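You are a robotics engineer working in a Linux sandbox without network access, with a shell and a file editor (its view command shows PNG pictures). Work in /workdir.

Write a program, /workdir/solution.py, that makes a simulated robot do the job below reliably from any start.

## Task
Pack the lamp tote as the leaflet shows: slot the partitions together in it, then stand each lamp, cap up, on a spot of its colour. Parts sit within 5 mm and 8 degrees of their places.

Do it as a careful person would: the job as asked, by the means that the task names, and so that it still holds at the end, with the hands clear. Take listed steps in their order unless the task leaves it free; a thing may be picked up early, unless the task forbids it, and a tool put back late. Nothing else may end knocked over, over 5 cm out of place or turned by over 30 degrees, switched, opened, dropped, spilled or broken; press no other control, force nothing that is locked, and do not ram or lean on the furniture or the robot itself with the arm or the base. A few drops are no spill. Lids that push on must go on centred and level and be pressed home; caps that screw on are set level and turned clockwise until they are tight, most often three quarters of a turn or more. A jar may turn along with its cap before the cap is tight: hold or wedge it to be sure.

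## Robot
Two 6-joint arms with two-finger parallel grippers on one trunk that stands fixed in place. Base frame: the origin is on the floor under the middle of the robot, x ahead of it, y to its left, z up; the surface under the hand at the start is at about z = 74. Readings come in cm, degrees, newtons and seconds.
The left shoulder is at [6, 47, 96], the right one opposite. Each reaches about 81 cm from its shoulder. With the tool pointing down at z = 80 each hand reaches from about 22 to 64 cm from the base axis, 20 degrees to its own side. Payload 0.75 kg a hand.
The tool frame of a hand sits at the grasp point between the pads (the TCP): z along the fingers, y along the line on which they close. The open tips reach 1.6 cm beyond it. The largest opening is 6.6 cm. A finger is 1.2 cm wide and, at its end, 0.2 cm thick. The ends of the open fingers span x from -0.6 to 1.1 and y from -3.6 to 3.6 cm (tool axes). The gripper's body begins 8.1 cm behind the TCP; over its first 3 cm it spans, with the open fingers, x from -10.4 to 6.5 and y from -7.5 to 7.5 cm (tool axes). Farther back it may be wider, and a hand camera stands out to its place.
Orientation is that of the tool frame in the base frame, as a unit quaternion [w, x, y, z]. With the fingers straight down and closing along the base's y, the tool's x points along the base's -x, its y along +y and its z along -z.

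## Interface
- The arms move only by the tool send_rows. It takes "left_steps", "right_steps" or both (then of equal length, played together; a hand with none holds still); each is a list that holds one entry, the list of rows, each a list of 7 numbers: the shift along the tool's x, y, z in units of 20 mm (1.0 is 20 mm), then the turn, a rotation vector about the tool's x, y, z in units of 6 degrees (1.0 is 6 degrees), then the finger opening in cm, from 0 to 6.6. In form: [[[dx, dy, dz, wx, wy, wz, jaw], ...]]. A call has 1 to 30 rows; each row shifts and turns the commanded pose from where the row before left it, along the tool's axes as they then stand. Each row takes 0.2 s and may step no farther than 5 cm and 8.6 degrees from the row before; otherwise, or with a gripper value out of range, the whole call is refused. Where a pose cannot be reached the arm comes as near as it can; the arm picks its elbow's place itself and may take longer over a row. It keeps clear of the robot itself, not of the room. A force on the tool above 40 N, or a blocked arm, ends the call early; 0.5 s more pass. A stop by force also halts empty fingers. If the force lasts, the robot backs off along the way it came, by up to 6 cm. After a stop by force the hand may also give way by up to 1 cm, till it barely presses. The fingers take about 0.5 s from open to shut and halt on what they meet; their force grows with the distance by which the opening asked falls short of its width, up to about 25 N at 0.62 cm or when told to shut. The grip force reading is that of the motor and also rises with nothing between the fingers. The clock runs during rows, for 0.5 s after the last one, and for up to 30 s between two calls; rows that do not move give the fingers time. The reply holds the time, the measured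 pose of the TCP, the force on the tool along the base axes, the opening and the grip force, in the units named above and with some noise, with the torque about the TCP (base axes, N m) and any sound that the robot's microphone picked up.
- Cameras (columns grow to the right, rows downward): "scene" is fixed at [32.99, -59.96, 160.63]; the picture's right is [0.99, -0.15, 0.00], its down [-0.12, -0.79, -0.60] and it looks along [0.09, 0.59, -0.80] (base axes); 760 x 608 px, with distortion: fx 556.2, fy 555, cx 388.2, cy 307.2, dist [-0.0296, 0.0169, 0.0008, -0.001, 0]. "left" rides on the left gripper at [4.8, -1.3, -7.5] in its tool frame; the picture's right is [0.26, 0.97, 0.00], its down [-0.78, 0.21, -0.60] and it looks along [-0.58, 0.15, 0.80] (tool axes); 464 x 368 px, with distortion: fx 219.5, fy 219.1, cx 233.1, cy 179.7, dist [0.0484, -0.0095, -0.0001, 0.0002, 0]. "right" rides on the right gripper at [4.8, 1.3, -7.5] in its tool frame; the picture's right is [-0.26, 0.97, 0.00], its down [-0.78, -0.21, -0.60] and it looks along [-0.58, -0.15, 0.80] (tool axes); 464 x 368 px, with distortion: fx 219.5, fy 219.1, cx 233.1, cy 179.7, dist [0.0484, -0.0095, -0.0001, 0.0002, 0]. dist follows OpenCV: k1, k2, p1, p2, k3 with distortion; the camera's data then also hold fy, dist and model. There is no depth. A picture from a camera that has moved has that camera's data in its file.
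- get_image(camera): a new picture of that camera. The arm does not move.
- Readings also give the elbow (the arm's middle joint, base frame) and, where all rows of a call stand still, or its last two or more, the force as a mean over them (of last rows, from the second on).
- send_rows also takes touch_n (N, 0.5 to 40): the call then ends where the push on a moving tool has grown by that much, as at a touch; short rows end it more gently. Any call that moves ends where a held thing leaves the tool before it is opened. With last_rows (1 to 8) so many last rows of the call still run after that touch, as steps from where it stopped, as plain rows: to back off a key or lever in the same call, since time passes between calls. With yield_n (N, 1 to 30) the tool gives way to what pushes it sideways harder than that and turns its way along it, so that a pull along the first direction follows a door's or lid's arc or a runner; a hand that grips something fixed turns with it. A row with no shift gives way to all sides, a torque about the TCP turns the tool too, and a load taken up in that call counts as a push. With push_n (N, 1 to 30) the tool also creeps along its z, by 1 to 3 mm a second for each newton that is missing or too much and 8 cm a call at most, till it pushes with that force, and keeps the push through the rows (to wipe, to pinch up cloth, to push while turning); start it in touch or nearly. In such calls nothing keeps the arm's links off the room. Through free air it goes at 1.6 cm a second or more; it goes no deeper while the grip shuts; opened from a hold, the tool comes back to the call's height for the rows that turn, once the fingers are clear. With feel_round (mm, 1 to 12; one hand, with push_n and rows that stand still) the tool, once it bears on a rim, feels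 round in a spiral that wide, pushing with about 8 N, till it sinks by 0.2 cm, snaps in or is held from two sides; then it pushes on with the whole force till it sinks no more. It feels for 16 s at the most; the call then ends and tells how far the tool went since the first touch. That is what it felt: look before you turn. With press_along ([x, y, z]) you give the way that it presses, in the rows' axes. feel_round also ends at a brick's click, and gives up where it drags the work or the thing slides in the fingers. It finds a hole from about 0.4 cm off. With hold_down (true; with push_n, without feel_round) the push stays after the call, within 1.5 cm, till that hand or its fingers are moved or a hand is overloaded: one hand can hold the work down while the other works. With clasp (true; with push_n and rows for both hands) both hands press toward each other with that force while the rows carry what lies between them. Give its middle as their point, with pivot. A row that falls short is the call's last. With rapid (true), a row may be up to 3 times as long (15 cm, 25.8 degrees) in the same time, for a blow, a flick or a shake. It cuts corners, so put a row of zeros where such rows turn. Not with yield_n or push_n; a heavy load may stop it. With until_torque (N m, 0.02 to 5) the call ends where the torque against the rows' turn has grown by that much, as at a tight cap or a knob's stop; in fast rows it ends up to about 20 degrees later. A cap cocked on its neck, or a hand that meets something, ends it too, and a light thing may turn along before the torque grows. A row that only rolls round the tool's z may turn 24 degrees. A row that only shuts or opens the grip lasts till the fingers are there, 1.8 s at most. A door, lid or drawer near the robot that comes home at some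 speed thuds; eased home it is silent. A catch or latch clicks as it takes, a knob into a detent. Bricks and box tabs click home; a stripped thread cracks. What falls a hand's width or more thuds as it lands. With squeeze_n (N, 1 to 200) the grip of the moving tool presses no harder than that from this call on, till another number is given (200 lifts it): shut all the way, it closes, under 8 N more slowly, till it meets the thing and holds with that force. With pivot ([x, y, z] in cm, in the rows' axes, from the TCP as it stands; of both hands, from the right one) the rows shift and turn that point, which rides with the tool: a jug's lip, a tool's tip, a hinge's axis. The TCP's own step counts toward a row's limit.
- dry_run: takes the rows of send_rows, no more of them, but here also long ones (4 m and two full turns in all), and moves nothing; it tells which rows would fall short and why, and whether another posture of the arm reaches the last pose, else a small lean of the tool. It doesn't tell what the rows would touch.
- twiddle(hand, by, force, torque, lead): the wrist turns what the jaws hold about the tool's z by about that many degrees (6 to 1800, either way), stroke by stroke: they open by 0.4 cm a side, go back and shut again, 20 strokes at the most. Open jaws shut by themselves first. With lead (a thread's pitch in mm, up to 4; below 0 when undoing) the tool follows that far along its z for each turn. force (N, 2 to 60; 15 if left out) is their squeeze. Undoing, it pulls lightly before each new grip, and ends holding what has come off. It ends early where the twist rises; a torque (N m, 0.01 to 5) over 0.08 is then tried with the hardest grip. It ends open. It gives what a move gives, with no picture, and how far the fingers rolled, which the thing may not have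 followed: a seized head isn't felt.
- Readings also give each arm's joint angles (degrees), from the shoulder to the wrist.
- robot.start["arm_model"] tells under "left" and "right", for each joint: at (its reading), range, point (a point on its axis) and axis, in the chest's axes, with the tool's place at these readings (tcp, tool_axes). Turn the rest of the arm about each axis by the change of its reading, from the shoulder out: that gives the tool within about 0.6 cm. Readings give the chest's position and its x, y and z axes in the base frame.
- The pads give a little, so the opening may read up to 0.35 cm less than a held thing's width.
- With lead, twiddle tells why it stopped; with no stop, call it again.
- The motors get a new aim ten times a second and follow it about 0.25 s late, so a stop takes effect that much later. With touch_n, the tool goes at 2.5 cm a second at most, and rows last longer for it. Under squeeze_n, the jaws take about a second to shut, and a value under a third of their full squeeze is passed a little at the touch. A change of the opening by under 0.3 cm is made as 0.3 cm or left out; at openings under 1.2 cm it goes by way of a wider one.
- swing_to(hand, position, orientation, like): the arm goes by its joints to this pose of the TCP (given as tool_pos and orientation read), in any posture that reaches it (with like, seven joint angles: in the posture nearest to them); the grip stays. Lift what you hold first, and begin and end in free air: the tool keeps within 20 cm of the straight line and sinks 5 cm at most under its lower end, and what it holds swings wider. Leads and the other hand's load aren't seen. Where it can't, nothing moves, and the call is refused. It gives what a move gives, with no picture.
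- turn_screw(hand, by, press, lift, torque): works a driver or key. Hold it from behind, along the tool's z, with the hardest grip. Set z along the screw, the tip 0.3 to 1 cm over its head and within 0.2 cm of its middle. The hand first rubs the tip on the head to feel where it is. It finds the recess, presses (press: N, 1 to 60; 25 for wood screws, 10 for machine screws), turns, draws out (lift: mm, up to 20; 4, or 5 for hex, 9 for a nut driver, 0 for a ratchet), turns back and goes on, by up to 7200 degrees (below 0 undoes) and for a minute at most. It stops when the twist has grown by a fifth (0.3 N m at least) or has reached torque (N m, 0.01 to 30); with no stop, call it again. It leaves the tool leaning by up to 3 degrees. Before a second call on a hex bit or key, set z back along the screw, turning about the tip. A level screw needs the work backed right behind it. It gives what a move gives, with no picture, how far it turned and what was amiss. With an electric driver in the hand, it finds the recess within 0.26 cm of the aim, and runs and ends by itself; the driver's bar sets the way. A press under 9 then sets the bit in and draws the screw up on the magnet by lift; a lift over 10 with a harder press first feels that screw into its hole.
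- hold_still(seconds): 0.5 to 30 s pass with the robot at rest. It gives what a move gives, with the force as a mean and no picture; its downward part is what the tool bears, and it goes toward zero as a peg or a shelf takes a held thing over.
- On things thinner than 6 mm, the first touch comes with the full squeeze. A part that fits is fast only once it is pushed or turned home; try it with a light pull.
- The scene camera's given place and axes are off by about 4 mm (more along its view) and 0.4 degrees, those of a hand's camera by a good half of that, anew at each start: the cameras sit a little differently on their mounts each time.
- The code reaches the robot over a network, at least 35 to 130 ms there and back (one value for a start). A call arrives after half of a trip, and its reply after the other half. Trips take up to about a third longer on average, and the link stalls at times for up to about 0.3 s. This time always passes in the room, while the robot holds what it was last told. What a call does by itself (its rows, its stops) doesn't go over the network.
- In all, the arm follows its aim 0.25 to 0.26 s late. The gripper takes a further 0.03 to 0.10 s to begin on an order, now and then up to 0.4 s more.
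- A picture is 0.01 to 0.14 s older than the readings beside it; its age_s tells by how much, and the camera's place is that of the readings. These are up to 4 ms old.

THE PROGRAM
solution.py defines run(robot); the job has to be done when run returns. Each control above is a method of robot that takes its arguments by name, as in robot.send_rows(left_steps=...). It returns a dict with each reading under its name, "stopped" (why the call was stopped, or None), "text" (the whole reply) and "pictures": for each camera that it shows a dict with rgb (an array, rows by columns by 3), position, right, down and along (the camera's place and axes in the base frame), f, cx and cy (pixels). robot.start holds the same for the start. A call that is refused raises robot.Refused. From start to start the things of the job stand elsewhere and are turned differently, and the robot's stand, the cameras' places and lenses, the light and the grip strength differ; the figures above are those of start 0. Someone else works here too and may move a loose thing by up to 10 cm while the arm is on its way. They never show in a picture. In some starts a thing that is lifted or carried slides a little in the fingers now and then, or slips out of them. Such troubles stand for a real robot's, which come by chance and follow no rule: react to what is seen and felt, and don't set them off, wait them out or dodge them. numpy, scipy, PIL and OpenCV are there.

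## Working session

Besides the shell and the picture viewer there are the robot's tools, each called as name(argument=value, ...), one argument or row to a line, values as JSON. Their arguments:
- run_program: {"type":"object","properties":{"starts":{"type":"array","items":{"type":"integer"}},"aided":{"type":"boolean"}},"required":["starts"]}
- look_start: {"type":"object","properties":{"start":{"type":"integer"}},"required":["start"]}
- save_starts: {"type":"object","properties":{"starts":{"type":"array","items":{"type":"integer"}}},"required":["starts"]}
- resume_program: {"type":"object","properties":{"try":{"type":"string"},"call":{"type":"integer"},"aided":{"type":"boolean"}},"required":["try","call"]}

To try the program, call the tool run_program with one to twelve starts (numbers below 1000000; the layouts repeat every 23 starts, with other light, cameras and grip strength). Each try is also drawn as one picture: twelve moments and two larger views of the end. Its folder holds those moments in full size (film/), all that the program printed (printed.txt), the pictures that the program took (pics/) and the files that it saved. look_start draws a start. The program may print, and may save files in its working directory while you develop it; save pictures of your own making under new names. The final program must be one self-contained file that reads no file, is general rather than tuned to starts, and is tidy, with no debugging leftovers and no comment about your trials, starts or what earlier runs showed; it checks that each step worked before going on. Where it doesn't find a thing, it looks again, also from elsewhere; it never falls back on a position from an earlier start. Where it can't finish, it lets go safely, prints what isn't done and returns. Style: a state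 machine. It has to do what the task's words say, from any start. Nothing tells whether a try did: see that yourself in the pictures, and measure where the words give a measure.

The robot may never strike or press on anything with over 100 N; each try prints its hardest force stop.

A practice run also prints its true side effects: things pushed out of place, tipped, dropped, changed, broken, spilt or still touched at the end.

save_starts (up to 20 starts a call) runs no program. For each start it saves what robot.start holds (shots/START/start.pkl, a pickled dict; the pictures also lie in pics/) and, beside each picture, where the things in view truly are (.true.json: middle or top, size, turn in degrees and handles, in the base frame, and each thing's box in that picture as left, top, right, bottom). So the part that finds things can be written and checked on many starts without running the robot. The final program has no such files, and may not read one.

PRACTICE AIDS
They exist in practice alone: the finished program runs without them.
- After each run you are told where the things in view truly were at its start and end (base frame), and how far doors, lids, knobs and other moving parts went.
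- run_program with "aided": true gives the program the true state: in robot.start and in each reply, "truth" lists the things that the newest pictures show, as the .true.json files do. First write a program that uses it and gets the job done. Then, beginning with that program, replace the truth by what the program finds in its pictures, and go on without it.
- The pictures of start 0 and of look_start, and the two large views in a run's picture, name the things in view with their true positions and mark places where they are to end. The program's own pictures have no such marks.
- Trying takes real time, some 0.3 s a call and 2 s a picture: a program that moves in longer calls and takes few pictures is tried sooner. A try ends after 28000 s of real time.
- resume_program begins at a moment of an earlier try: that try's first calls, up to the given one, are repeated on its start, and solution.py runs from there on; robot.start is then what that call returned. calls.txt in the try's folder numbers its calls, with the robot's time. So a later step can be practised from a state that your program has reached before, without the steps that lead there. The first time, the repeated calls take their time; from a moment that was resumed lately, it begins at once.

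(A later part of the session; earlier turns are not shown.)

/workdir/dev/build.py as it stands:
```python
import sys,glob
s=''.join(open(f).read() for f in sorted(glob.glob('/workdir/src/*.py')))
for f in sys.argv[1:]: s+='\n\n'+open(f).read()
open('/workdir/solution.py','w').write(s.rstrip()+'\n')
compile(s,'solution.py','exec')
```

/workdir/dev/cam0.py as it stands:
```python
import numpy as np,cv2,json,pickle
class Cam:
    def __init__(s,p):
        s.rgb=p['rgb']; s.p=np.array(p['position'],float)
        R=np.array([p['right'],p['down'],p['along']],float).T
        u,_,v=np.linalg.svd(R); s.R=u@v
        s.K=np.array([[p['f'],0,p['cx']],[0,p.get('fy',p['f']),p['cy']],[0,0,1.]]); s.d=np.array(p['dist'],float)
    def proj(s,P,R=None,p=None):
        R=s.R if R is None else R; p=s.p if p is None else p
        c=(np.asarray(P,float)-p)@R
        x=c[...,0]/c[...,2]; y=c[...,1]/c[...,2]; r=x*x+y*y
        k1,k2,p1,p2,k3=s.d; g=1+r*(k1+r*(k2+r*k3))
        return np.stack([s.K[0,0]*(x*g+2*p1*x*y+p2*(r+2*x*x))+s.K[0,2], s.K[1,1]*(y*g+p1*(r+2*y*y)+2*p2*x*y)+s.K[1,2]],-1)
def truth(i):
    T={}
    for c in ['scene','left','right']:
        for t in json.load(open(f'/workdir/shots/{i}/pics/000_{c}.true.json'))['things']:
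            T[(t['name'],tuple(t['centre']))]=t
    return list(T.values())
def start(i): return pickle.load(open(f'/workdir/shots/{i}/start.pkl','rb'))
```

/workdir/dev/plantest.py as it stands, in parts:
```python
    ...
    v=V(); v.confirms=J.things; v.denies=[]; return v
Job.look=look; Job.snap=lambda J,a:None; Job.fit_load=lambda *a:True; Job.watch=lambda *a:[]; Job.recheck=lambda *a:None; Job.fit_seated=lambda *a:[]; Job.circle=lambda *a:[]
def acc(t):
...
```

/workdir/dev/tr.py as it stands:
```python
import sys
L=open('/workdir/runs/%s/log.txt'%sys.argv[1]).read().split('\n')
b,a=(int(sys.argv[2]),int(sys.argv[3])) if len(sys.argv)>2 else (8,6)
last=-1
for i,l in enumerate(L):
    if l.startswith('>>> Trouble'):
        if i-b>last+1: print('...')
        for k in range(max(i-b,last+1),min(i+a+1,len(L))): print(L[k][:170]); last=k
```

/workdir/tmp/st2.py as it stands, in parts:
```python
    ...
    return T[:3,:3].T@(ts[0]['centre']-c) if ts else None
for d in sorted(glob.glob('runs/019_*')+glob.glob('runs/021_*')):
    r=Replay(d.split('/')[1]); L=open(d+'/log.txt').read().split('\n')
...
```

run_program(
  starts=[70,77,78,81,88,89,90,75],
  aided=true,
)

```text
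start 70: the program ran to its end; ended at 1226 s after 542 calls; force stops 0; side effects: none; picture: runs/022_start70/film.png
truly, at the start (base frame, cm): grey lamp tote middle [49.7, 6.6, 76.7], turned -87.0 degrees; long partition middle [61.7, 0.1, 77.3], turned -93.0 degrees; short partition middle [48.4, -18.3, 77.3], turned -9.0 degrees; short partition middle [47.8, -22.3, 77.3], turned -9.0 degrees; short partition middle [47.2, -26.2, 77.3], turned -9.0 degrees; short partition middle [46.6, -30.2, 77.3], turned -9.0 degrees; red reflector lamp middle [74.3, 34.1, 77.8], turned 38.0 degrees; red reflector lamp middle [35.1, -3.9, 77.8], turned 5.0 degrees; yellow reflector lamp middle [43.8, 49.0, 77.8], turned 60.0 degrees; yellow reflector lamp middle [53.3, 46.3, 77.8], turned -83.0 degrees; green reflector lamp middle [32.8, -16.3, 77.8], turned -101.0 degrees; green reflector lamp middle [50.4, 32.3, 77.8], turned 133.0 degrees; blue reflector lamp middle [42.1, 28.7, 77.8], turned -85.0 degrees; blue reflector lamp middle [33.9, 3.0, 77.8], turned -2.0 degrees; white reflector lamp middle [66.4, 29.0, 77.8], turned 176.0 degrees; white reflector lamp middle [33.2, 18.5, 77.8], turned -124.0 degrees
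truly, at the end (base frame, cm): grey lamp tote middle [49.9, 6.4, 76.7], turned -87.0 degrees; long partition middle [50.0, 6.4, 76.9], turned 93.0 degrees; short partition middle [50.1, 3.6, 76.9], turned 3.0 degrees; short partition middle [50.4, -2.1, 76.9], turned 3.0 degrees; short partition middle [49.8, 9.3, 76.9], turned 1.0 degrees; short partition middle [49.4, 14.9, 76.9], turned -176.0 degrees; red reflector lamp middle [52.0, 18.0, 78.2], turned 101.0 degrees; red reflector lamp middle [46.4, 17.6, 78.2], turned 24.0 degrees; yellow reflector lamp middle [46.7, 12.1, 78.2], turned 18.0 degrees; yellow reflector lamp middle [52.4, 12.3, 78.2], turned -124.0 degrees; green reflector lamp middle [46.9, 6.6, 78.2], turned -53.0 degrees; green reflector lamp middle [52.9, 6.6, 78.2], turned 138.0 degrees; blue reflector lamp middle [47.5, 0.5, 78.2], turned -126.0 degrees; blue reflector lamp middle [52.9, 1.0, 78.2], turned -13.0 degrees; white reflector lamp middle [47.9, -5.2, 78.2], turned 120.0 degrees; white reflector lamp middle [53.5, -4.7, 78.2], turned -135.0 degrees
Trouble in fetch: the green lamp is not seen in its place
The tote is packed.
calls 542 pics 184 clock 1226.2 cpu 53

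start 77: the program ran to its end; ended at 1002 s after 451 calls; force stops 0; side effects: none; picture: runs/022_start77/film.png
truly, at the start (base frame, cm): grey lamp tote middle [39.8, -4.4, 76.7], turned -93.0 degrees; long partition middle [51.4, -1.6, 77.3], turned -92.0 degrees; short partition middle [40.4, -30.6, 77.3], turned -18.0 degrees; short partition middle [39.2, -34.4, 77.3], turned -18.0 degrees; short partition middle [37.9, -38.2, 77.3], turned -18.0 degrees; short partition middle [36.7, -42.0, 77.3], turned -18.0 degrees; red reflector lamp middle [57.5, 12.9, 77.8], turned 64.0 degrees; red reflector lamp middle [25.1, -37.9, 77.8], turned -17.0 degrees; yellow reflector lamp middle [38.0, 35.1, 77.8], turned -144.0 degrees; yellow reflector lamp middle [50.5, 24.0, 77.8], turned -31.0 degrees; green reflector lamp middle [51.0, -43.7, 77.8], turned -174.0 degrees; green reflector lamp middle [29.7, 28.1, 77.8], turned 83.0 degrees; blue reflector lamp middle [23.4, -6.9, 77.8], turned 28.0 degrees; blue reflector lamp middle [24.4, -18.9, 77.8], turned -73.0 degrees; white reflector lamp middle [63.4, 29.8, 77.8], turned 100.0 degrees; white reflector lamp middle [38.4, 18.2, 77.8], turned -31.0 degrees
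truly, at the end (base frame, cm): grey lamp tote middle [39.9, -4.1, 76.7], turned -93.0 degrees; long partition middle [39.8, -4.2, 76.9], turned -93.0 degrees; short partition middle [40.3, 4.4, 76.9], turned -4.0 degrees; short partition middle [40.0, -1.3, 76.9], turned -2.0 degrees; short partition middle [39.7, -7.0, 76.9], turned -3.0 degrees; short partition middle [39.4, -12.8, 76.9], turned -3.0 degrees; red reflector lamp middle [43.2, 7.0, 78.2], turned 46.0 degrees; red reflector lamp middle [37.5, 7.4, 78.2], turned -80.0 degrees; yellow reflector lamp middle [37.2, 1.6, 78.2], turned -87.0 degrees; yellow reflector lamp middle [43.0, 1.4, 78.2], turned -49.0 degrees; green reflector lamp middle [42.8, -4.1, 78.2], turned -132.0 degrees; green reflector lamp middle [37.1, -4.1, 78.2], turned 5.0 degrees; blue reflector lamp middle [42.4, -10.0, 78.2], turned 10.0 degrees; blue reflector lamp middle [36.7, -9.7, 78.2], turned -92.0 degrees; white reflector lamp middle [36.4, -15.3, 78.2], turned 21.0 degrees; white reflector lamp middle [42.0, -15.6, 78.2], turned 56.0 degrees
The tote is packed.
calls 451 pics 167 clock 1001.5 cpu 42

start 78: the program ran to its end; ended at 1126 s after 532 calls; force stops 0; side effects: none; picture: runs/022_start78/film.png
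truly, at the start (base frame, cm): grey lamp tote middle [49.0, -5.9, 76.7], turned 87.0 degrees; long partition middle [62.3, -2.6, 77.3], turned -81.0 degrees; short partition middle [66.9, -30.1, 77.3], turned -24.0 degrees; short partition middle [65.3, -33.7, 77.3], turned -24.0 degrees; short partition middle [63.6, -37.3, 77.3], turned -24.0 degrees; short partition middle [62.0, -41.0, 77.3], turned -24.0 degrees; red reflector lamp middle [56.6, 26.7, 77.8], turned -178.0 degrees; red reflector lamp middle [34.0, -6.9, 77.8], turned 106.0 degrees; yellow reflector lamp middle [54.4, 16.9, 77.8], turned -177.0 degrees; yellow reflector lamp middle [44.2, 23.4, 77.8], turned 145.0 degrees; green reflector lamp middle [38.7, -29.1, 77.8], turned 83.0 degrees; green reflector lamp middle [35.5, 6.1, 77.8], turned -6.0 degrees; blue reflector lamp middle [30.3, 17.5, 77.8], turned -102.0 degrees; blue reflector lamp middle [44.8, -42.7, 77.8], turned -53.0 degrees; white reflector lamp middle [39.8, 35.1, 77.8], turned -78.0 degrees; white reflector lamp middle [62.9, 16.5, 77.8], turned 69.0 degrees
truly, at the end (base frame, cm): grey lamp tote middle [49.1, -6.1, 76.7], turned 87.0 degrees; long partition middle [49.1, -6.2, 76.9], turned -93.0 degrees; short partition middle [49.6, 2.4, 76.9], turned -3.0 degrees; short partition middle [49.3, -3.4, 76.9], turned -3.0 degrees; short partition middle [49.0, -9.0, 76.9], turned -4.0 degrees; short partition middle [48.7, -14.7, 76.9], turned -3.0 degrees; red reflector lamp middle [51.5, -17.6, 78.2], turned -151.0 degrees; red reflector lamp middle [45.8, -17.2, 78.2], turned 87.0 degrees; yellow reflector lamp middle [45.9, -11.7, 78.2], turned 119.0 degrees; yellow reflector lamp middle [51.6, -12.0, 78.2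], turned 96.0 degrees; green reflector lamp middle [46.3, -6.1, 78.2], turned 139.0 degrees; green reflector lamp middle [52.0, -6.3, 78.2], turned -22.0 degrees; blue reflector lamp middle [52.3, -0.7, 78.2], turned -165.0 degrees; blue reflector lamp middle [46.6, -0.3, 78.2], turned 31.0 degrees; white reflector lamp middle [47.0, 5.4, 78.2], turned -143.0 degrees; white reflector lamp middle [52.7, 4.9, 78.2], turned 51.0 degrees
Trouble in insert: the long partition does not go in
The tote is packed.
calls 532 pics 187 clock 1125.5 cpu 49

start 81: the program ran to its end; ended at 1101 s after 506 calls; force stops 0; side effects: none; picture: runs/022_start81/film.png
truly, at the start (base frame, cm): grey lamp tote middle [43.0, -5.8, 76.7], turned -94.0 degrees; long partition middle [58.5, 0.9, 77.3], turned -77.0 degrees; short partition middle [48.8, -26.4, 77.3], turned -3.0 degrees; short partition middle [48.6, -30.4, 77.3], turned -3.0 degrees; short partition middle [48.4, -34.3, 77.3], turned -3.0 degrees; short partition middle [48.2, -38.3, 77.3], turned -3.0 degrees; red reflector lamp middle [40.1, 28.8, 77.8], turned 96.0 degrees; red reflector lamp middle [30.5, -28.0, 77.8], turned -91.0 degrees; yellow reflector lamp middle [62.8, 21.9, 77.8], turned -172.0 degrees; yellow reflector lamp middle [71.6, 25.1, 77.8], turned -150.0 degrees; green reflector lamp middle [60.0, -21.0, 77.8], turned -121.0 degrees; green reflector lamp middle [51.1, 35.9, 77.8], turned 86.0 degrees; blue reflector lamp middle [43.9, 18.6, 77.8], turned -40.0 degrees; blue reflector lamp middle [28.3, -9.2, 77.8], turned -118.0 degrees; white reflector lamp middle [32.3, 18.9, 77.8], turned -37.0 degrees; white reflector lamp middle [43.3, 42.0, 77.8], turned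 -176.0 degrees
truly, at the end (base frame, cm): grey lamp tote middle [42.8, -5.8, 76.7], turned -94.0 degrees; long partition middle [42.7, -5.7, 76.9], turned -94.0 degrees; short partition middle [43.3, 2.8, 76.9], turned -4.0 degrees; short partition middle [42.6, -8.6, 76.9], turned -4.0 degrees; short partition middle [42.3, -14.3, 76.9], turned -4.0 degrees; short partition middle [42.9, -2.9, 76.9], turned -4.0 degrees; red reflector lamp middle [46.3, 5.4, 78.2], turned 154.0 degrees; red reflector lamp middle [40.7, 5.9, 78.2], turned -155.0 degrees; yellow reflector lamp middle [45.9, -0.3, 78.2], turned 170.0 degrees; yellow reflector lamp middle [40.1, 0.0, 78.2], turned 102.0 degrees; green reflector lamp middle [45.9, -5.8, 78.2], turned -109.0 degrees; green reflector lamp middle [39.9, -5.6, 78.2], turned 53.0 degrees; blue reflector lamp middle [39.5, -11.3, 78.2], turned -118.0 degrees; blue reflector lamp middle [45.5, -11.6, 78.2], turned -137.0 degrees; white reflector lamp middle [44.8, -17.2, 78.2], turned 36.0 degrees; white reflector lamp middle [39.0, -16.9, 78.2], turned -150.0 degrees
Trouble in fetch: the red lamp is not seen in its place
The tote is packed.
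calls 506 pics 174 clock 1100.7 cpu 47

start 88: the program ran to its end; ended at 1183 s after 519 calls; force stops 0; side effects: none; picture: runs/022_start88/film.png
truly, at the start (base frame, cm): grey lamp tote middle [50.3, -4.0, 76.7], turned -87.0 degrees; long partition middle [63.1, -15.0, 77.3], turned -95.0 degrees; short partition middle [46.9, -22.9, 77.3], turned -3.0 degrees; short partition middle [46.7, -26.8, 77.3], turned -3.0 degrees; short partition middle [46.4, -30.8, 77.3], turned -3.0 degrees; short partition middle [46.2, -34.8, 77.3], turned -3.0 degrees; red reflector lamp middle [56.0, 16.7, 77.8], turned -21.0 degrees; red reflector lamp middle [57.6, -40.2, 77.8], turned 2.0 degrees; yellow reflector lamp middle [35.4, -0.1, 77.8], turned -111.0 degrees; yellow reflector lamp middle [34.6, 23.9, 77.8], turned 144.0 degrees; green reflector lamp middle [31.9, -28.4, 77.8], turned 120.0 degrees; green reflector lamp middle [71.4, 20.8, 77.8], turned -120.0 degrees; blue reflector lamp middle [46.5, 18.8, 77.8], turned -160.0 degrees; blue reflector lamp middle [36.6, -8.8, 77.8], turned -15.0 degrees; white reflector lamp middle [47.5, 30.7, 77.8], turned 21.0 degrees; white reflector lamp middle [34.7, 7.5, 77.8], turned 176.0 degrees
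truly, at the end (base frame, cm): grey lamp tote middle [50.4, -3.7, 76.7], turned -87.0 degrees; long partition middle [50.5, -3.7, 76.9], turned -87.0 degrees; short partition middle [50.3, -0.8, 76.9], turned 3.0 degrees; short partition middle [50.6, -6.6, 76.9], turned 3.0 degrees; short partition middle [50.0, 4.9, 76.9], turned -177.0 degrees; short partition middle [50.9, -12.3, 76.9], turned 3.0 degrees; red reflector lamp middle [52.7, 7.8, 78.2], turned -33.0 degrees; red reflector lamp middle [46.9, 7.7, 78.2], turned 5.0 degrees; yellow reflector lamp middle [53.1, 2.0, 78.2], turned -93.0 degrees; yellow reflector lamp middle [47.3, 1.9, 78.2], turned 178.0 degrees; green reflector lamp middle [53.2, -3.8, 78.2], turned 63.0 degrees; green reflector lamp middle [47.6, -3.8, 78.2], turned -101.0 degrees; blue reflector lamp middle [48.0, -9.5, 78.2], turned -112.0 degrees; blue reflector lamp middle [53.6, -9.2, 78.2], turned -27.0 degrees; white reflector lamp middle [53.8, -14.8, 78.2], turned -20.0 degrees; white reflector lamp middle [48.1, -15.2, 78.2], turned 164.0 degrees
The tote is packed.
calls 519 pics 187 clock 1183.3 cpu 53

start 89: the program ran to its end; ended at 1194 s after 542 calls; force stops 0; side effects: none; picture: runs/022_start89/film.png
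truly, at the start (base frame, cm): grey lamp tote middle [47.8, -13.5, 76.7], turned -91.0 degrees; long partition middle [65.4, -8.1, 77.3], turned -89.0 degrees; short partition middle [58.4, -40.6, 77.3], turned -37.0 degrees; short partition middle [56.1, -43.8, 77.3], turned -37.0 degrees; short partition middle [53.7, -47.0, 77.3], turned -37.0 degrees; short partition middle [51.3, -50.2, 77.3], turned -37.0 degrees; red reflector lamp middle [34.4, 10.8, 77.8], turned 153.0 degrees; red reflector lamp middle [33.9, -29.2, 77.8], turned 105.0 degrees; yellow reflector lamp middle [35.4, -0.2, 77.8], turned 66.0 degrees; yellow reflector lamp middle [50.2, 9.5, 77.8], turned 142.0 degrees; green reflector lamp middle [33.1, -39.8, 77.8], turned -111.0 degrees; green reflector lamp middle [36.3, 23.1, 77.8], turned -116.0 degrees; blue reflector lamp middle [58.4, 8.8, 77.8], turned -98.0 degrees; blue reflector lamp middle [35.6, -17.8, 77.8], turned 52.0 degrees; white reflector lamp middle [66.2, 20.2, 77.8], turned 132.0 degrees; white reflector lamp middle [48.9, 18.2, 77.8], turned 67.0 degrees
truly, at the end (base frame, cm): grey lamp tote middle [47.9, -13.5, 76.7], turned -90.0 degrees; long partition middle [47.8, -13.5, 76.9], turned -90.0 degrees; short partition middle [47.9, -16.4, 76.9], turned -2.0 degrees; short partition middle [47.8, -22.1, 76.9], turned 0.0 degrees; short partition middle [47.9, -10.7, 76.9], turned -1.0 degrees; short partition middle [47.9, -5.0, 76.9], turned -1.0 degrees; red reflector lamp middle [50.9, -2.1, 78.2], turned 137.0 degrees; red reflector lamp middle [45.2, -2.1, 78.2], turned 165.0 degrees; yellow reflector lamp middle [50.8, -7.9, 78.2], turned 52.0 degrees; yellow reflector lamp middle [45.2, -7.9, 78.2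], turned 158.0 degrees; green reflector lamp middle [45.0, -13.6, 78.2], turned -81.0 degrees; green reflector lamp middle [50.6, -13.7, 78.2], turned -31.0 degrees; blue reflector lamp middle [45.0, -19.3, 78.2], turned -144.0 degrees; blue reflector lamp middle [50.6, -19.2, 78.2], turned 53.0 degrees; white reflector lamp middle [44.9, -25.0, 78.2], turned 40.0 degrees; white reflector lamp middle [50.8, -25.0, 78.2], turned 22.0 degrees
The tote is packed.
calls 542 pics 191 clock 1193.5 cpu 57

start 90: the program ran to its end; ended at 1090 s after 499 calls; force stops 0; side effects: none; picture: runs/022_start90/film.png
truly, at the start (base frame, cm): grey lamp tote middle [46.5, 6.3, 76.7], turned -90.0 degrees; long partition middle [60.4, 6.0, 77.3], turned -88.0 degrees; short partition middle [58.8, -25.5, 77.3], turned -39.0 degrees; short partition middle [56.3, -28.6, 77.3], turned -39.0 degrees; short partition middle [53.8, -31.8, 77.3], turned -39.0 degrees; short partition middle [51.3, -34.9, 77.3], turned -39.0 degrees; red reflector lamp middle [32.5, 38.0, 77.8], turned 87.0 degrees; red reflector lamp middle [33.4, -36.0, 77.8], turned -168.0 degrees; yellow reflector lamp middle [66.1, 19.9, 77.8], turned -86.0 degrees; yellow reflector lamp middle [71.7, 31.7, 77.8], turned 162.0 degrees; green reflector lamp middle [37.0, -16.3, 77.8], turned -172.0 degrees; green reflector lamp middle [62.9, 41.8, 77.8], turned -134.0 degrees; blue reflector lamp middle [43.7, 31.8, 77.8], turned -157.0 degrees; blue reflector lamp middle [33.4, 0.6, 77.8], turned -50.0 degrees; white reflector lamp middle [33.0, 29.7, 77.8], turned 33.0 degrees; white reflector lamp middle [34.7, 19.3, 77.8], turned -170.0 degrees
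truly, at the end (base frame, cm): grey lamp tote middle [46.5, 6.3, 76.7], turned -90.0 degrees; long partition middle [46.5, 6.3, 76.9], turned -90.0 degrees; short partition middle [46.5, 14.9, 76.9], turned -179.0 degrees; short partition middle [46.5, 9.1, 76.9], turned -180.0 degrees; short partition middle [46.5, 3.5, 76.9], turned 0.0 degrees; short partition middle [46.5, -2.3, 76.9], turned 0.0 degrees; red reflector lamp middle [43.5, 17.8, 78.2], turned 72.0 degrees; red reflector lamp middle [49.3, 17.8, 78.2], turned -123.0 degrees; yellow reflector lamp middle [49.3, 12.3, 78.2], turned -176.0 degrees; yellow reflector lamp middle [43.6, 12.2, 78.2], turned -146.0 degrees; green reflector lamp middle [43.6, 6.3, 78.2], turned 127.0 degrees; green reflector lamp middle [49.2, 6.5, 78.2], turned -165.0 degrees; blue reflector lamp middle [43.6, 0.7, 78.2], turned -173.0 degrees; blue reflector lamp middle [49.3, 0.5, 78.2], turned -35.0 degrees; white reflector lamp middle [49.3, -5.0, 78.2], turned 77.0 degrees; white reflector lamp middle [43.7, -5.1, 78.2], turned -125.0 degrees
The tote is packed.
calls 499 pics 184 clock 1090.0 cpu 52

start 75: the program ran to its end; ended at 1119 s after 503 calls; force stops 0; side effects: none; picture: runs/022_start75/film.png
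truly, at the start (base frame, cm): grey lamp tote middle [49.0, 7.5, 76.7], turned -88.0 degrees; long partition middle [61.6, 10.7, 77.3], turned -89.0 degrees; short partition middle [54.4, -12.3, 77.3], turned 13.0 degrees; short partition middle [55.3, -16.2, 77.3], turned 13.0 degrees; short partition middle [56.2, -20.1, 77.3], turned 13.0 degrees; short partition middle [57.1, -24.0, 77.3], turned 13.0 degrees; red reflector lamp middle [35.4, 39.3, 77.8], turned 29.0 degrees; red reflector lamp middle [41.1, -17.7, 77.8], turned -144.0 degrees; yellow reflector lamp middle [72.4, 31.7, 77.8], turned 87.0 degrees; yellow reflector lamp middle [54.6, 26.8, 77.8], turned -81.0 degrees; green reflector lamp middle [39.2, -37.2, 77.8], turned 48.0 degrees; green reflector lamp middle [70.9, 25.0, 77.8], turned 0.0 degrees; blue reflector lamp middle [43.9, 28.9, 77.8], turned 142.0 degrees; blue reflector lamp middle [37.4, -6.1, 77.8], turned 12.0 degrees; white reflector lamp middle [50.9, 39.7, 77.8], turned -120.0 degrees; white reflector lamp middle [37.8, 18.2, 77.8], turned 76.0 degrees
truly, at the end (base frame, cm): grey lamp tote middle [49.0, 7.3, 76.7], turned -88.0 degrees; long partition middle [49.0, 7.3, 76.9], turned -88.0 degrees; short partition middle [49.1, 4.5, 76.9], turned 2.0 degrees; short partition middle [49.3, -1.3, 76.9], turned 1.0 degrees; short partition middle [48.9, 10.2, 76.9], turned -178.0 degrees; short partition middle [48.7, 15.8, 76.9], turned -178.0 degrees; red reflector lamp middle [45.7, 18.6, 78.2], turned 16.0 degrees; red reflector lamp middle [51.3, 18.7, 78.2], turned -52.0 degrees; yellow reflector lamp middle [46.0, 13.0, 78.2], turned 150.0 degrees; yellow reflector lamp middle [51.6, 13.1, 78.2], turned -94.0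 degrees; green reflector lamp middle [46.1, 7.1, 78.2], turned 140.0 degrees; green reflector lamp middle [51.9, 7.4, 78.2], turned -13.0 degrees; blue reflector lamp middle [46.3, 1.6, 78.2], turned 115.0 degrees; blue reflector lamp middle [52.1, 1.7, 78.2], turned 30.0 degrees; white reflector lamp middle [52.3, -4.0, 78.2], turned -102.0 degrees; white reflector lamp middle [46.6, -4.2, 78.2], turned 123.0 degrees
The tote is packed.
calls 503 pics 174 clock 1118.9 cpu 50
```

```bash
cd /workdir && sed -i "s/Job.recheck=lambda \*a:None; Job.fit_seated=lambda \*a:\[\]/Job.recheck=lambda *a:[]; Job.fit_seated=lambda *a:None/" dev/plantest.py; python dev/chk.py 022_start{70,77,78,81,88,89,90,75} | cut -c1-26; sed -i "s/glob.glob('runs\/019_\*')+glob.glob('runs\/021_\*')/glob.glob('runs\/022_*')/" tmp/st2.py; python tmp/st2.py | grep "right\|left\|true after\|kin \["; python dev/tr.py 022_start78 14 16 | cut -c1-200; python dev/tr.py 022_start70 5 6 | cut -c1-200;  python dev/tr.py 022_start81 5 12 | cut -c1-200
```

```text
022_start70 15 max 0.38 2 
022_start77 15 max 0.21 1 
022_start78 15 max 0.29 1 
022_start81 15 max 0.33 2 
022_start88 15 max 0.26 1 
022_start89 15 max 0.25 2 
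022_start90 15 max 0.31 1 
022_start75 15 max 0.18 1 
right 33
   kin [ 0.028 -0.035  0.034] [0.061 0.078 0.073]
   true after [-0.009 -0.017 -0.05 ] [0.116 0.111 0.   ]
   held-kin [-0.018  0.015  0.022] [0.083 0.081 0.067]
left 47
   kin [-0.029 -0.029  0.072] [0.062 0.065 0.07 ]
   true after [-0.014 -0.023 -0.05 ] [0.103 0.107 0.   ]
   held-kin [-0.004 -0.001 -0.   ] [0.087 0.079 0.052]
...
   lower True off [-0.02 -0.06  0.04  0.04  0.08  0.07] F [-6.1, 3.9, 1.3]
   v27 right tote True 180/180 [ 0.02 -0.08  0.09  0.02  0.03 -0.  ] jumps 0 est-true [0.75 0.22 0.  ] dyaw 0.5 tilt 0.0/0
   v28 left tote True 202/223 [-0.08  0.03 -0.25 -0.02 -0.03 -0.01] jumps 0 est-true [0.74 0.21 0.  ] dyaw 0.4 tilt 0.0/0
   v[27, 28] load True 147/174 slid [ 0.27  0.04  0.37 -0.   -0.02  0.07] w 0.2 est-true [ 0.86  0.21 -0.07] dyaw -0.0 tilt 2.1/2
   lower True off [ 0.02  0.16 -0.08 -0.14 -0.   -0.02] F [-0.2, 0.0, -6.5]
   lower True off [ 0.24  0.08  0.04 -0.04  0.09  0.01] F [3.8, -1.7, 2.0]
   v29 right tote True 178/178 [ 0.04 -0.04  0.08  0.01 -0.12 -0.01] jumps 0 est-true [0.75 0.2  0.  ] dyaw 0.4 tilt 0.0/0
   v30 left tote True 199/217 [-0.08  0.03 -0.18 -0.   -0.05 -0.02] jumps 0 est-true [0.75 0.18 0.  ] dyaw 0.3 tilt 0.0/0
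   v[29, 30] load True 160/174 slid [ 0.06 -0.06  0.16  0.   -0.    0.01] w 0.2 est-true [ 0.84  0.17 -0.04] dyaw 0.3 tilt 0.3/0
   lower True off [-0.36  0.26  0.12 -0.06 -0.06 -0.21] F [-11.0, 6.8, 3.1]
   lower True off [-0.13  0.03  0.03 -0.02 -0.   -0.01] F [-0.9, 0.7, 4.6]
   v31 right tote True 135/146 [-0.01  0.    0.08 -0.02  0.01 -0.01] jumps 0 est-true [0.74 0.19 0.  ] dyaw 0.4 tilt 0.0/0
   v32 left tote True 57/84 [-0.03  0.02  0.12  0.05  0.08  0.02] jumps 0 est-true [0.76 0.22 0.  ] dyaw 0.4 tilt 0.0/0
   v[31, 32] load True 132/150 slid [-1.53  0.92 -0.09 -0.06  0.02 -0.35] w 0.2 est-true [1.08 0.37 0.08] dyaw 1.5 tilt 1.4/0
>>> Trouble in insert: the long partition does not go in
RECOVER t=216 call=87 cpu=11
CARRY t=224 call=91 cpu=11
INSERT t=224 call=91 cpu=11 left x -10.0 z 3.8 tilt 41 flip 0 lean 0 cost 1.05
   v33 right tote True 252/268 [ 0.05 -0.02 -0.18  0.12 -0.03  0.  ] jumps 0 est-true [0.77 0.19 0.  ] dyaw 0.2 tilt 0.0/0
   v34 left tote True 260/274 [-0.05  0.04 -0.16 -0.01 -0.02 -0.01] jumps 0 est-true [0.76 0.19 0.  ] dyaw 0.1 tilt 0.0/0
   v[33, 34] load True 96/121 slid [ 0.85 -0.9  -0.49  0.06 -0.02  0.18] w 0.2 est-true [0.98 0.32 0.09] dyaw 1.2 tilt 1.0/1
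   settle 0.11 -> 0.11 in 0
   lower True off [-0.04 -0.13  0.08  0.04  0.09  0.1 ] F [-3.2, 2.7, 2.2]
   v35 right tote True 180/184 [ 0.04 -0.05  0.18  0.04 -0.03  0.01] jumps 0 est-true [0.79 0.16 0.  ] dyaw 0.3 tilt 0.0/0
   v36 left tote True 201/223 [-0.04  0.01 -0.2  -0.03  0.02 -0.02] jumps 0 est-true [0.78 0.17 0.  ] dyaw 0.2 tilt 0.0/0
   v[35, 36] load True 139/172 slid [ 0.57 -0.28  0.51 -0.06 -0.01  0.14] w 0.2 est-true [ 0.75  0.23 -0.02] dyaw 0.4 tilt 1.7/2
   lower True off [-0.28  0.17  0.11 -0.13  0.04 -0.1 ] F [3.7, -1.9, -5.9]
   lower True off [-0.03 -0.03 -0.1   0.04 -0.01  0.18] F [3.1, -1.1, 4.9]
   v37 right tote True 177/177 [ 0.04 -0.03  0.13  0.03 -0.11  0.01] jumps 0 est-true [0.8  0.18 0.  ] dyaw 0.3 tilt 0.0/0
   v38 left tote True 198/217 [-0.05  0.03 -0.16 -0.05 -0.05 -0.  ] jumps 0 est-true [0.78 0.16 0.  ] dyaw 0.2 tilt 0.0/0
   v[37, 38] load True 158/175 slid [ 0.07  0.01  0.06  0.04 -0.    0.  ] w 0.2 est-true [ 0.77  0.22 -0.  ] dyaw -0.1 tilt 0.1/0
...
   packed sh 0.16/0.7 sh 0.14/1.2 sh 0.10/0.3 sh 0.12/1.3 gr 0.36/0.0 lo 0.10/1.1 re 0.07/0.1 re 0.13/0.1 ye 0.09/0.1 ye 0.15/0.1
CHOOSE t=876 call=389 cpu=37
FETCH t=876 call=389 cpu=37 green lamp [50.24 32.51 74.  ] left x 0.0 z 6.2 tilt 10 flip 0 lean 0 cost 0.00 goal [0.   2.85]
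   v134 left tote False 9/81
   v134 confirms ['white ', 'green '] missing []
>>> Trouble in fetch: the green lamp is not seen in its place
RECOVER t=881 call=391 cpu=37
CHOOSE t=888 call=395 cpu=37
FETCH t=888 call=395 cpu=37 green lamp [53.94 25.28 74.  ] left x 0.0 z 6.2 tilt 20 flip 0 lean 0 cost 0.03 goal [0.   2.85]
   v135 left tote None 19/23
   v135 confirms ['white ', 'green '] missing []
   v136 left tote None 15/19
...
   packed sh 0.09/0.2 sh 0.09/0.5 sh 0.10/0.6 sh 0.22/0.2 re 0.10/0.0 lo 0.11/0.9
CHOOSE t=465 call=223 cpu=20
FETCH t=465 call=223 cpu=20 red lamp [39.85 29.22 74.  ] left x 0.0 z 6.2 tilt 10 flip 0 lean 0 cost 0.08 goal [-11.4    2.85]
   v84 left tote None 0/0
   v84 confirms ['green ', 'blue l'] missing ['red lamp']
>>> Trouble in fetch: the red lamp is not seen in its place
RECOVER t=470 call=225 cpu=20
SEARCH t=476 call=229 cpu=20
   v85 left tote None 37/49
   v85 confirms ['yellow', 'green ', 'white ', 'blue l', 'red la'] missing []
   v86 left tote None 0/0
   v87 left tote True 191/217 [-0.04 -0.04  0.15  0.06  0.08  0.01] jumps 0 est-true [-0.32  0.48  0.  ] dyaw -0.2 tilt 0.0/0
   v88 left tote None 31/47
   v[86, 87, 88] add_lamp red lamp 2 True est-true [-0.33  0.43  0.05] dyaw 0.0 tilt 0.0/0
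CHOOSE t=496 call=237 cpu=22
FETCH t=496 call=237 cpu=22 red lamp [32.77 29.63 74.  ] left x 0.0 z 6.2 tilt 10 flip 0 lean 0 cost 0.18 goal [-11.4    2.85]
   v89 left tote True 118/138 [-0.01 -0.01  0.05 -0.01 -0.02  0.  ] jumps 0 est-true [-0.32  0.48  0.  ] dyaw -0.2 tilt 0.0/0
   v89 confirms ['white ', 'blue l', 'blue l', 'red la'] missing []
```

```bash
cd /workdir && python dev/build.py && python dev/lint.py && cp solution.py tmp/final_v1.py && md5sum solution.py && grep -n "open(\|pickle\|truth\|print(" solution.py; ls runs/022_start70
```

```text
2386 lines
c47d2be13f29027617dc182307a237ff  solution.py
1933:                print('Trouble in %s: %s' % (state.__name__, trouble))
1938:        print('Not done: ' + ', '.join(left) if left else 'The tote is packed.')
calls.txt
film
film.png
follow.pkl
log.txt
pics
printed.txt
solution.py
start.pkl
views.pkl
```

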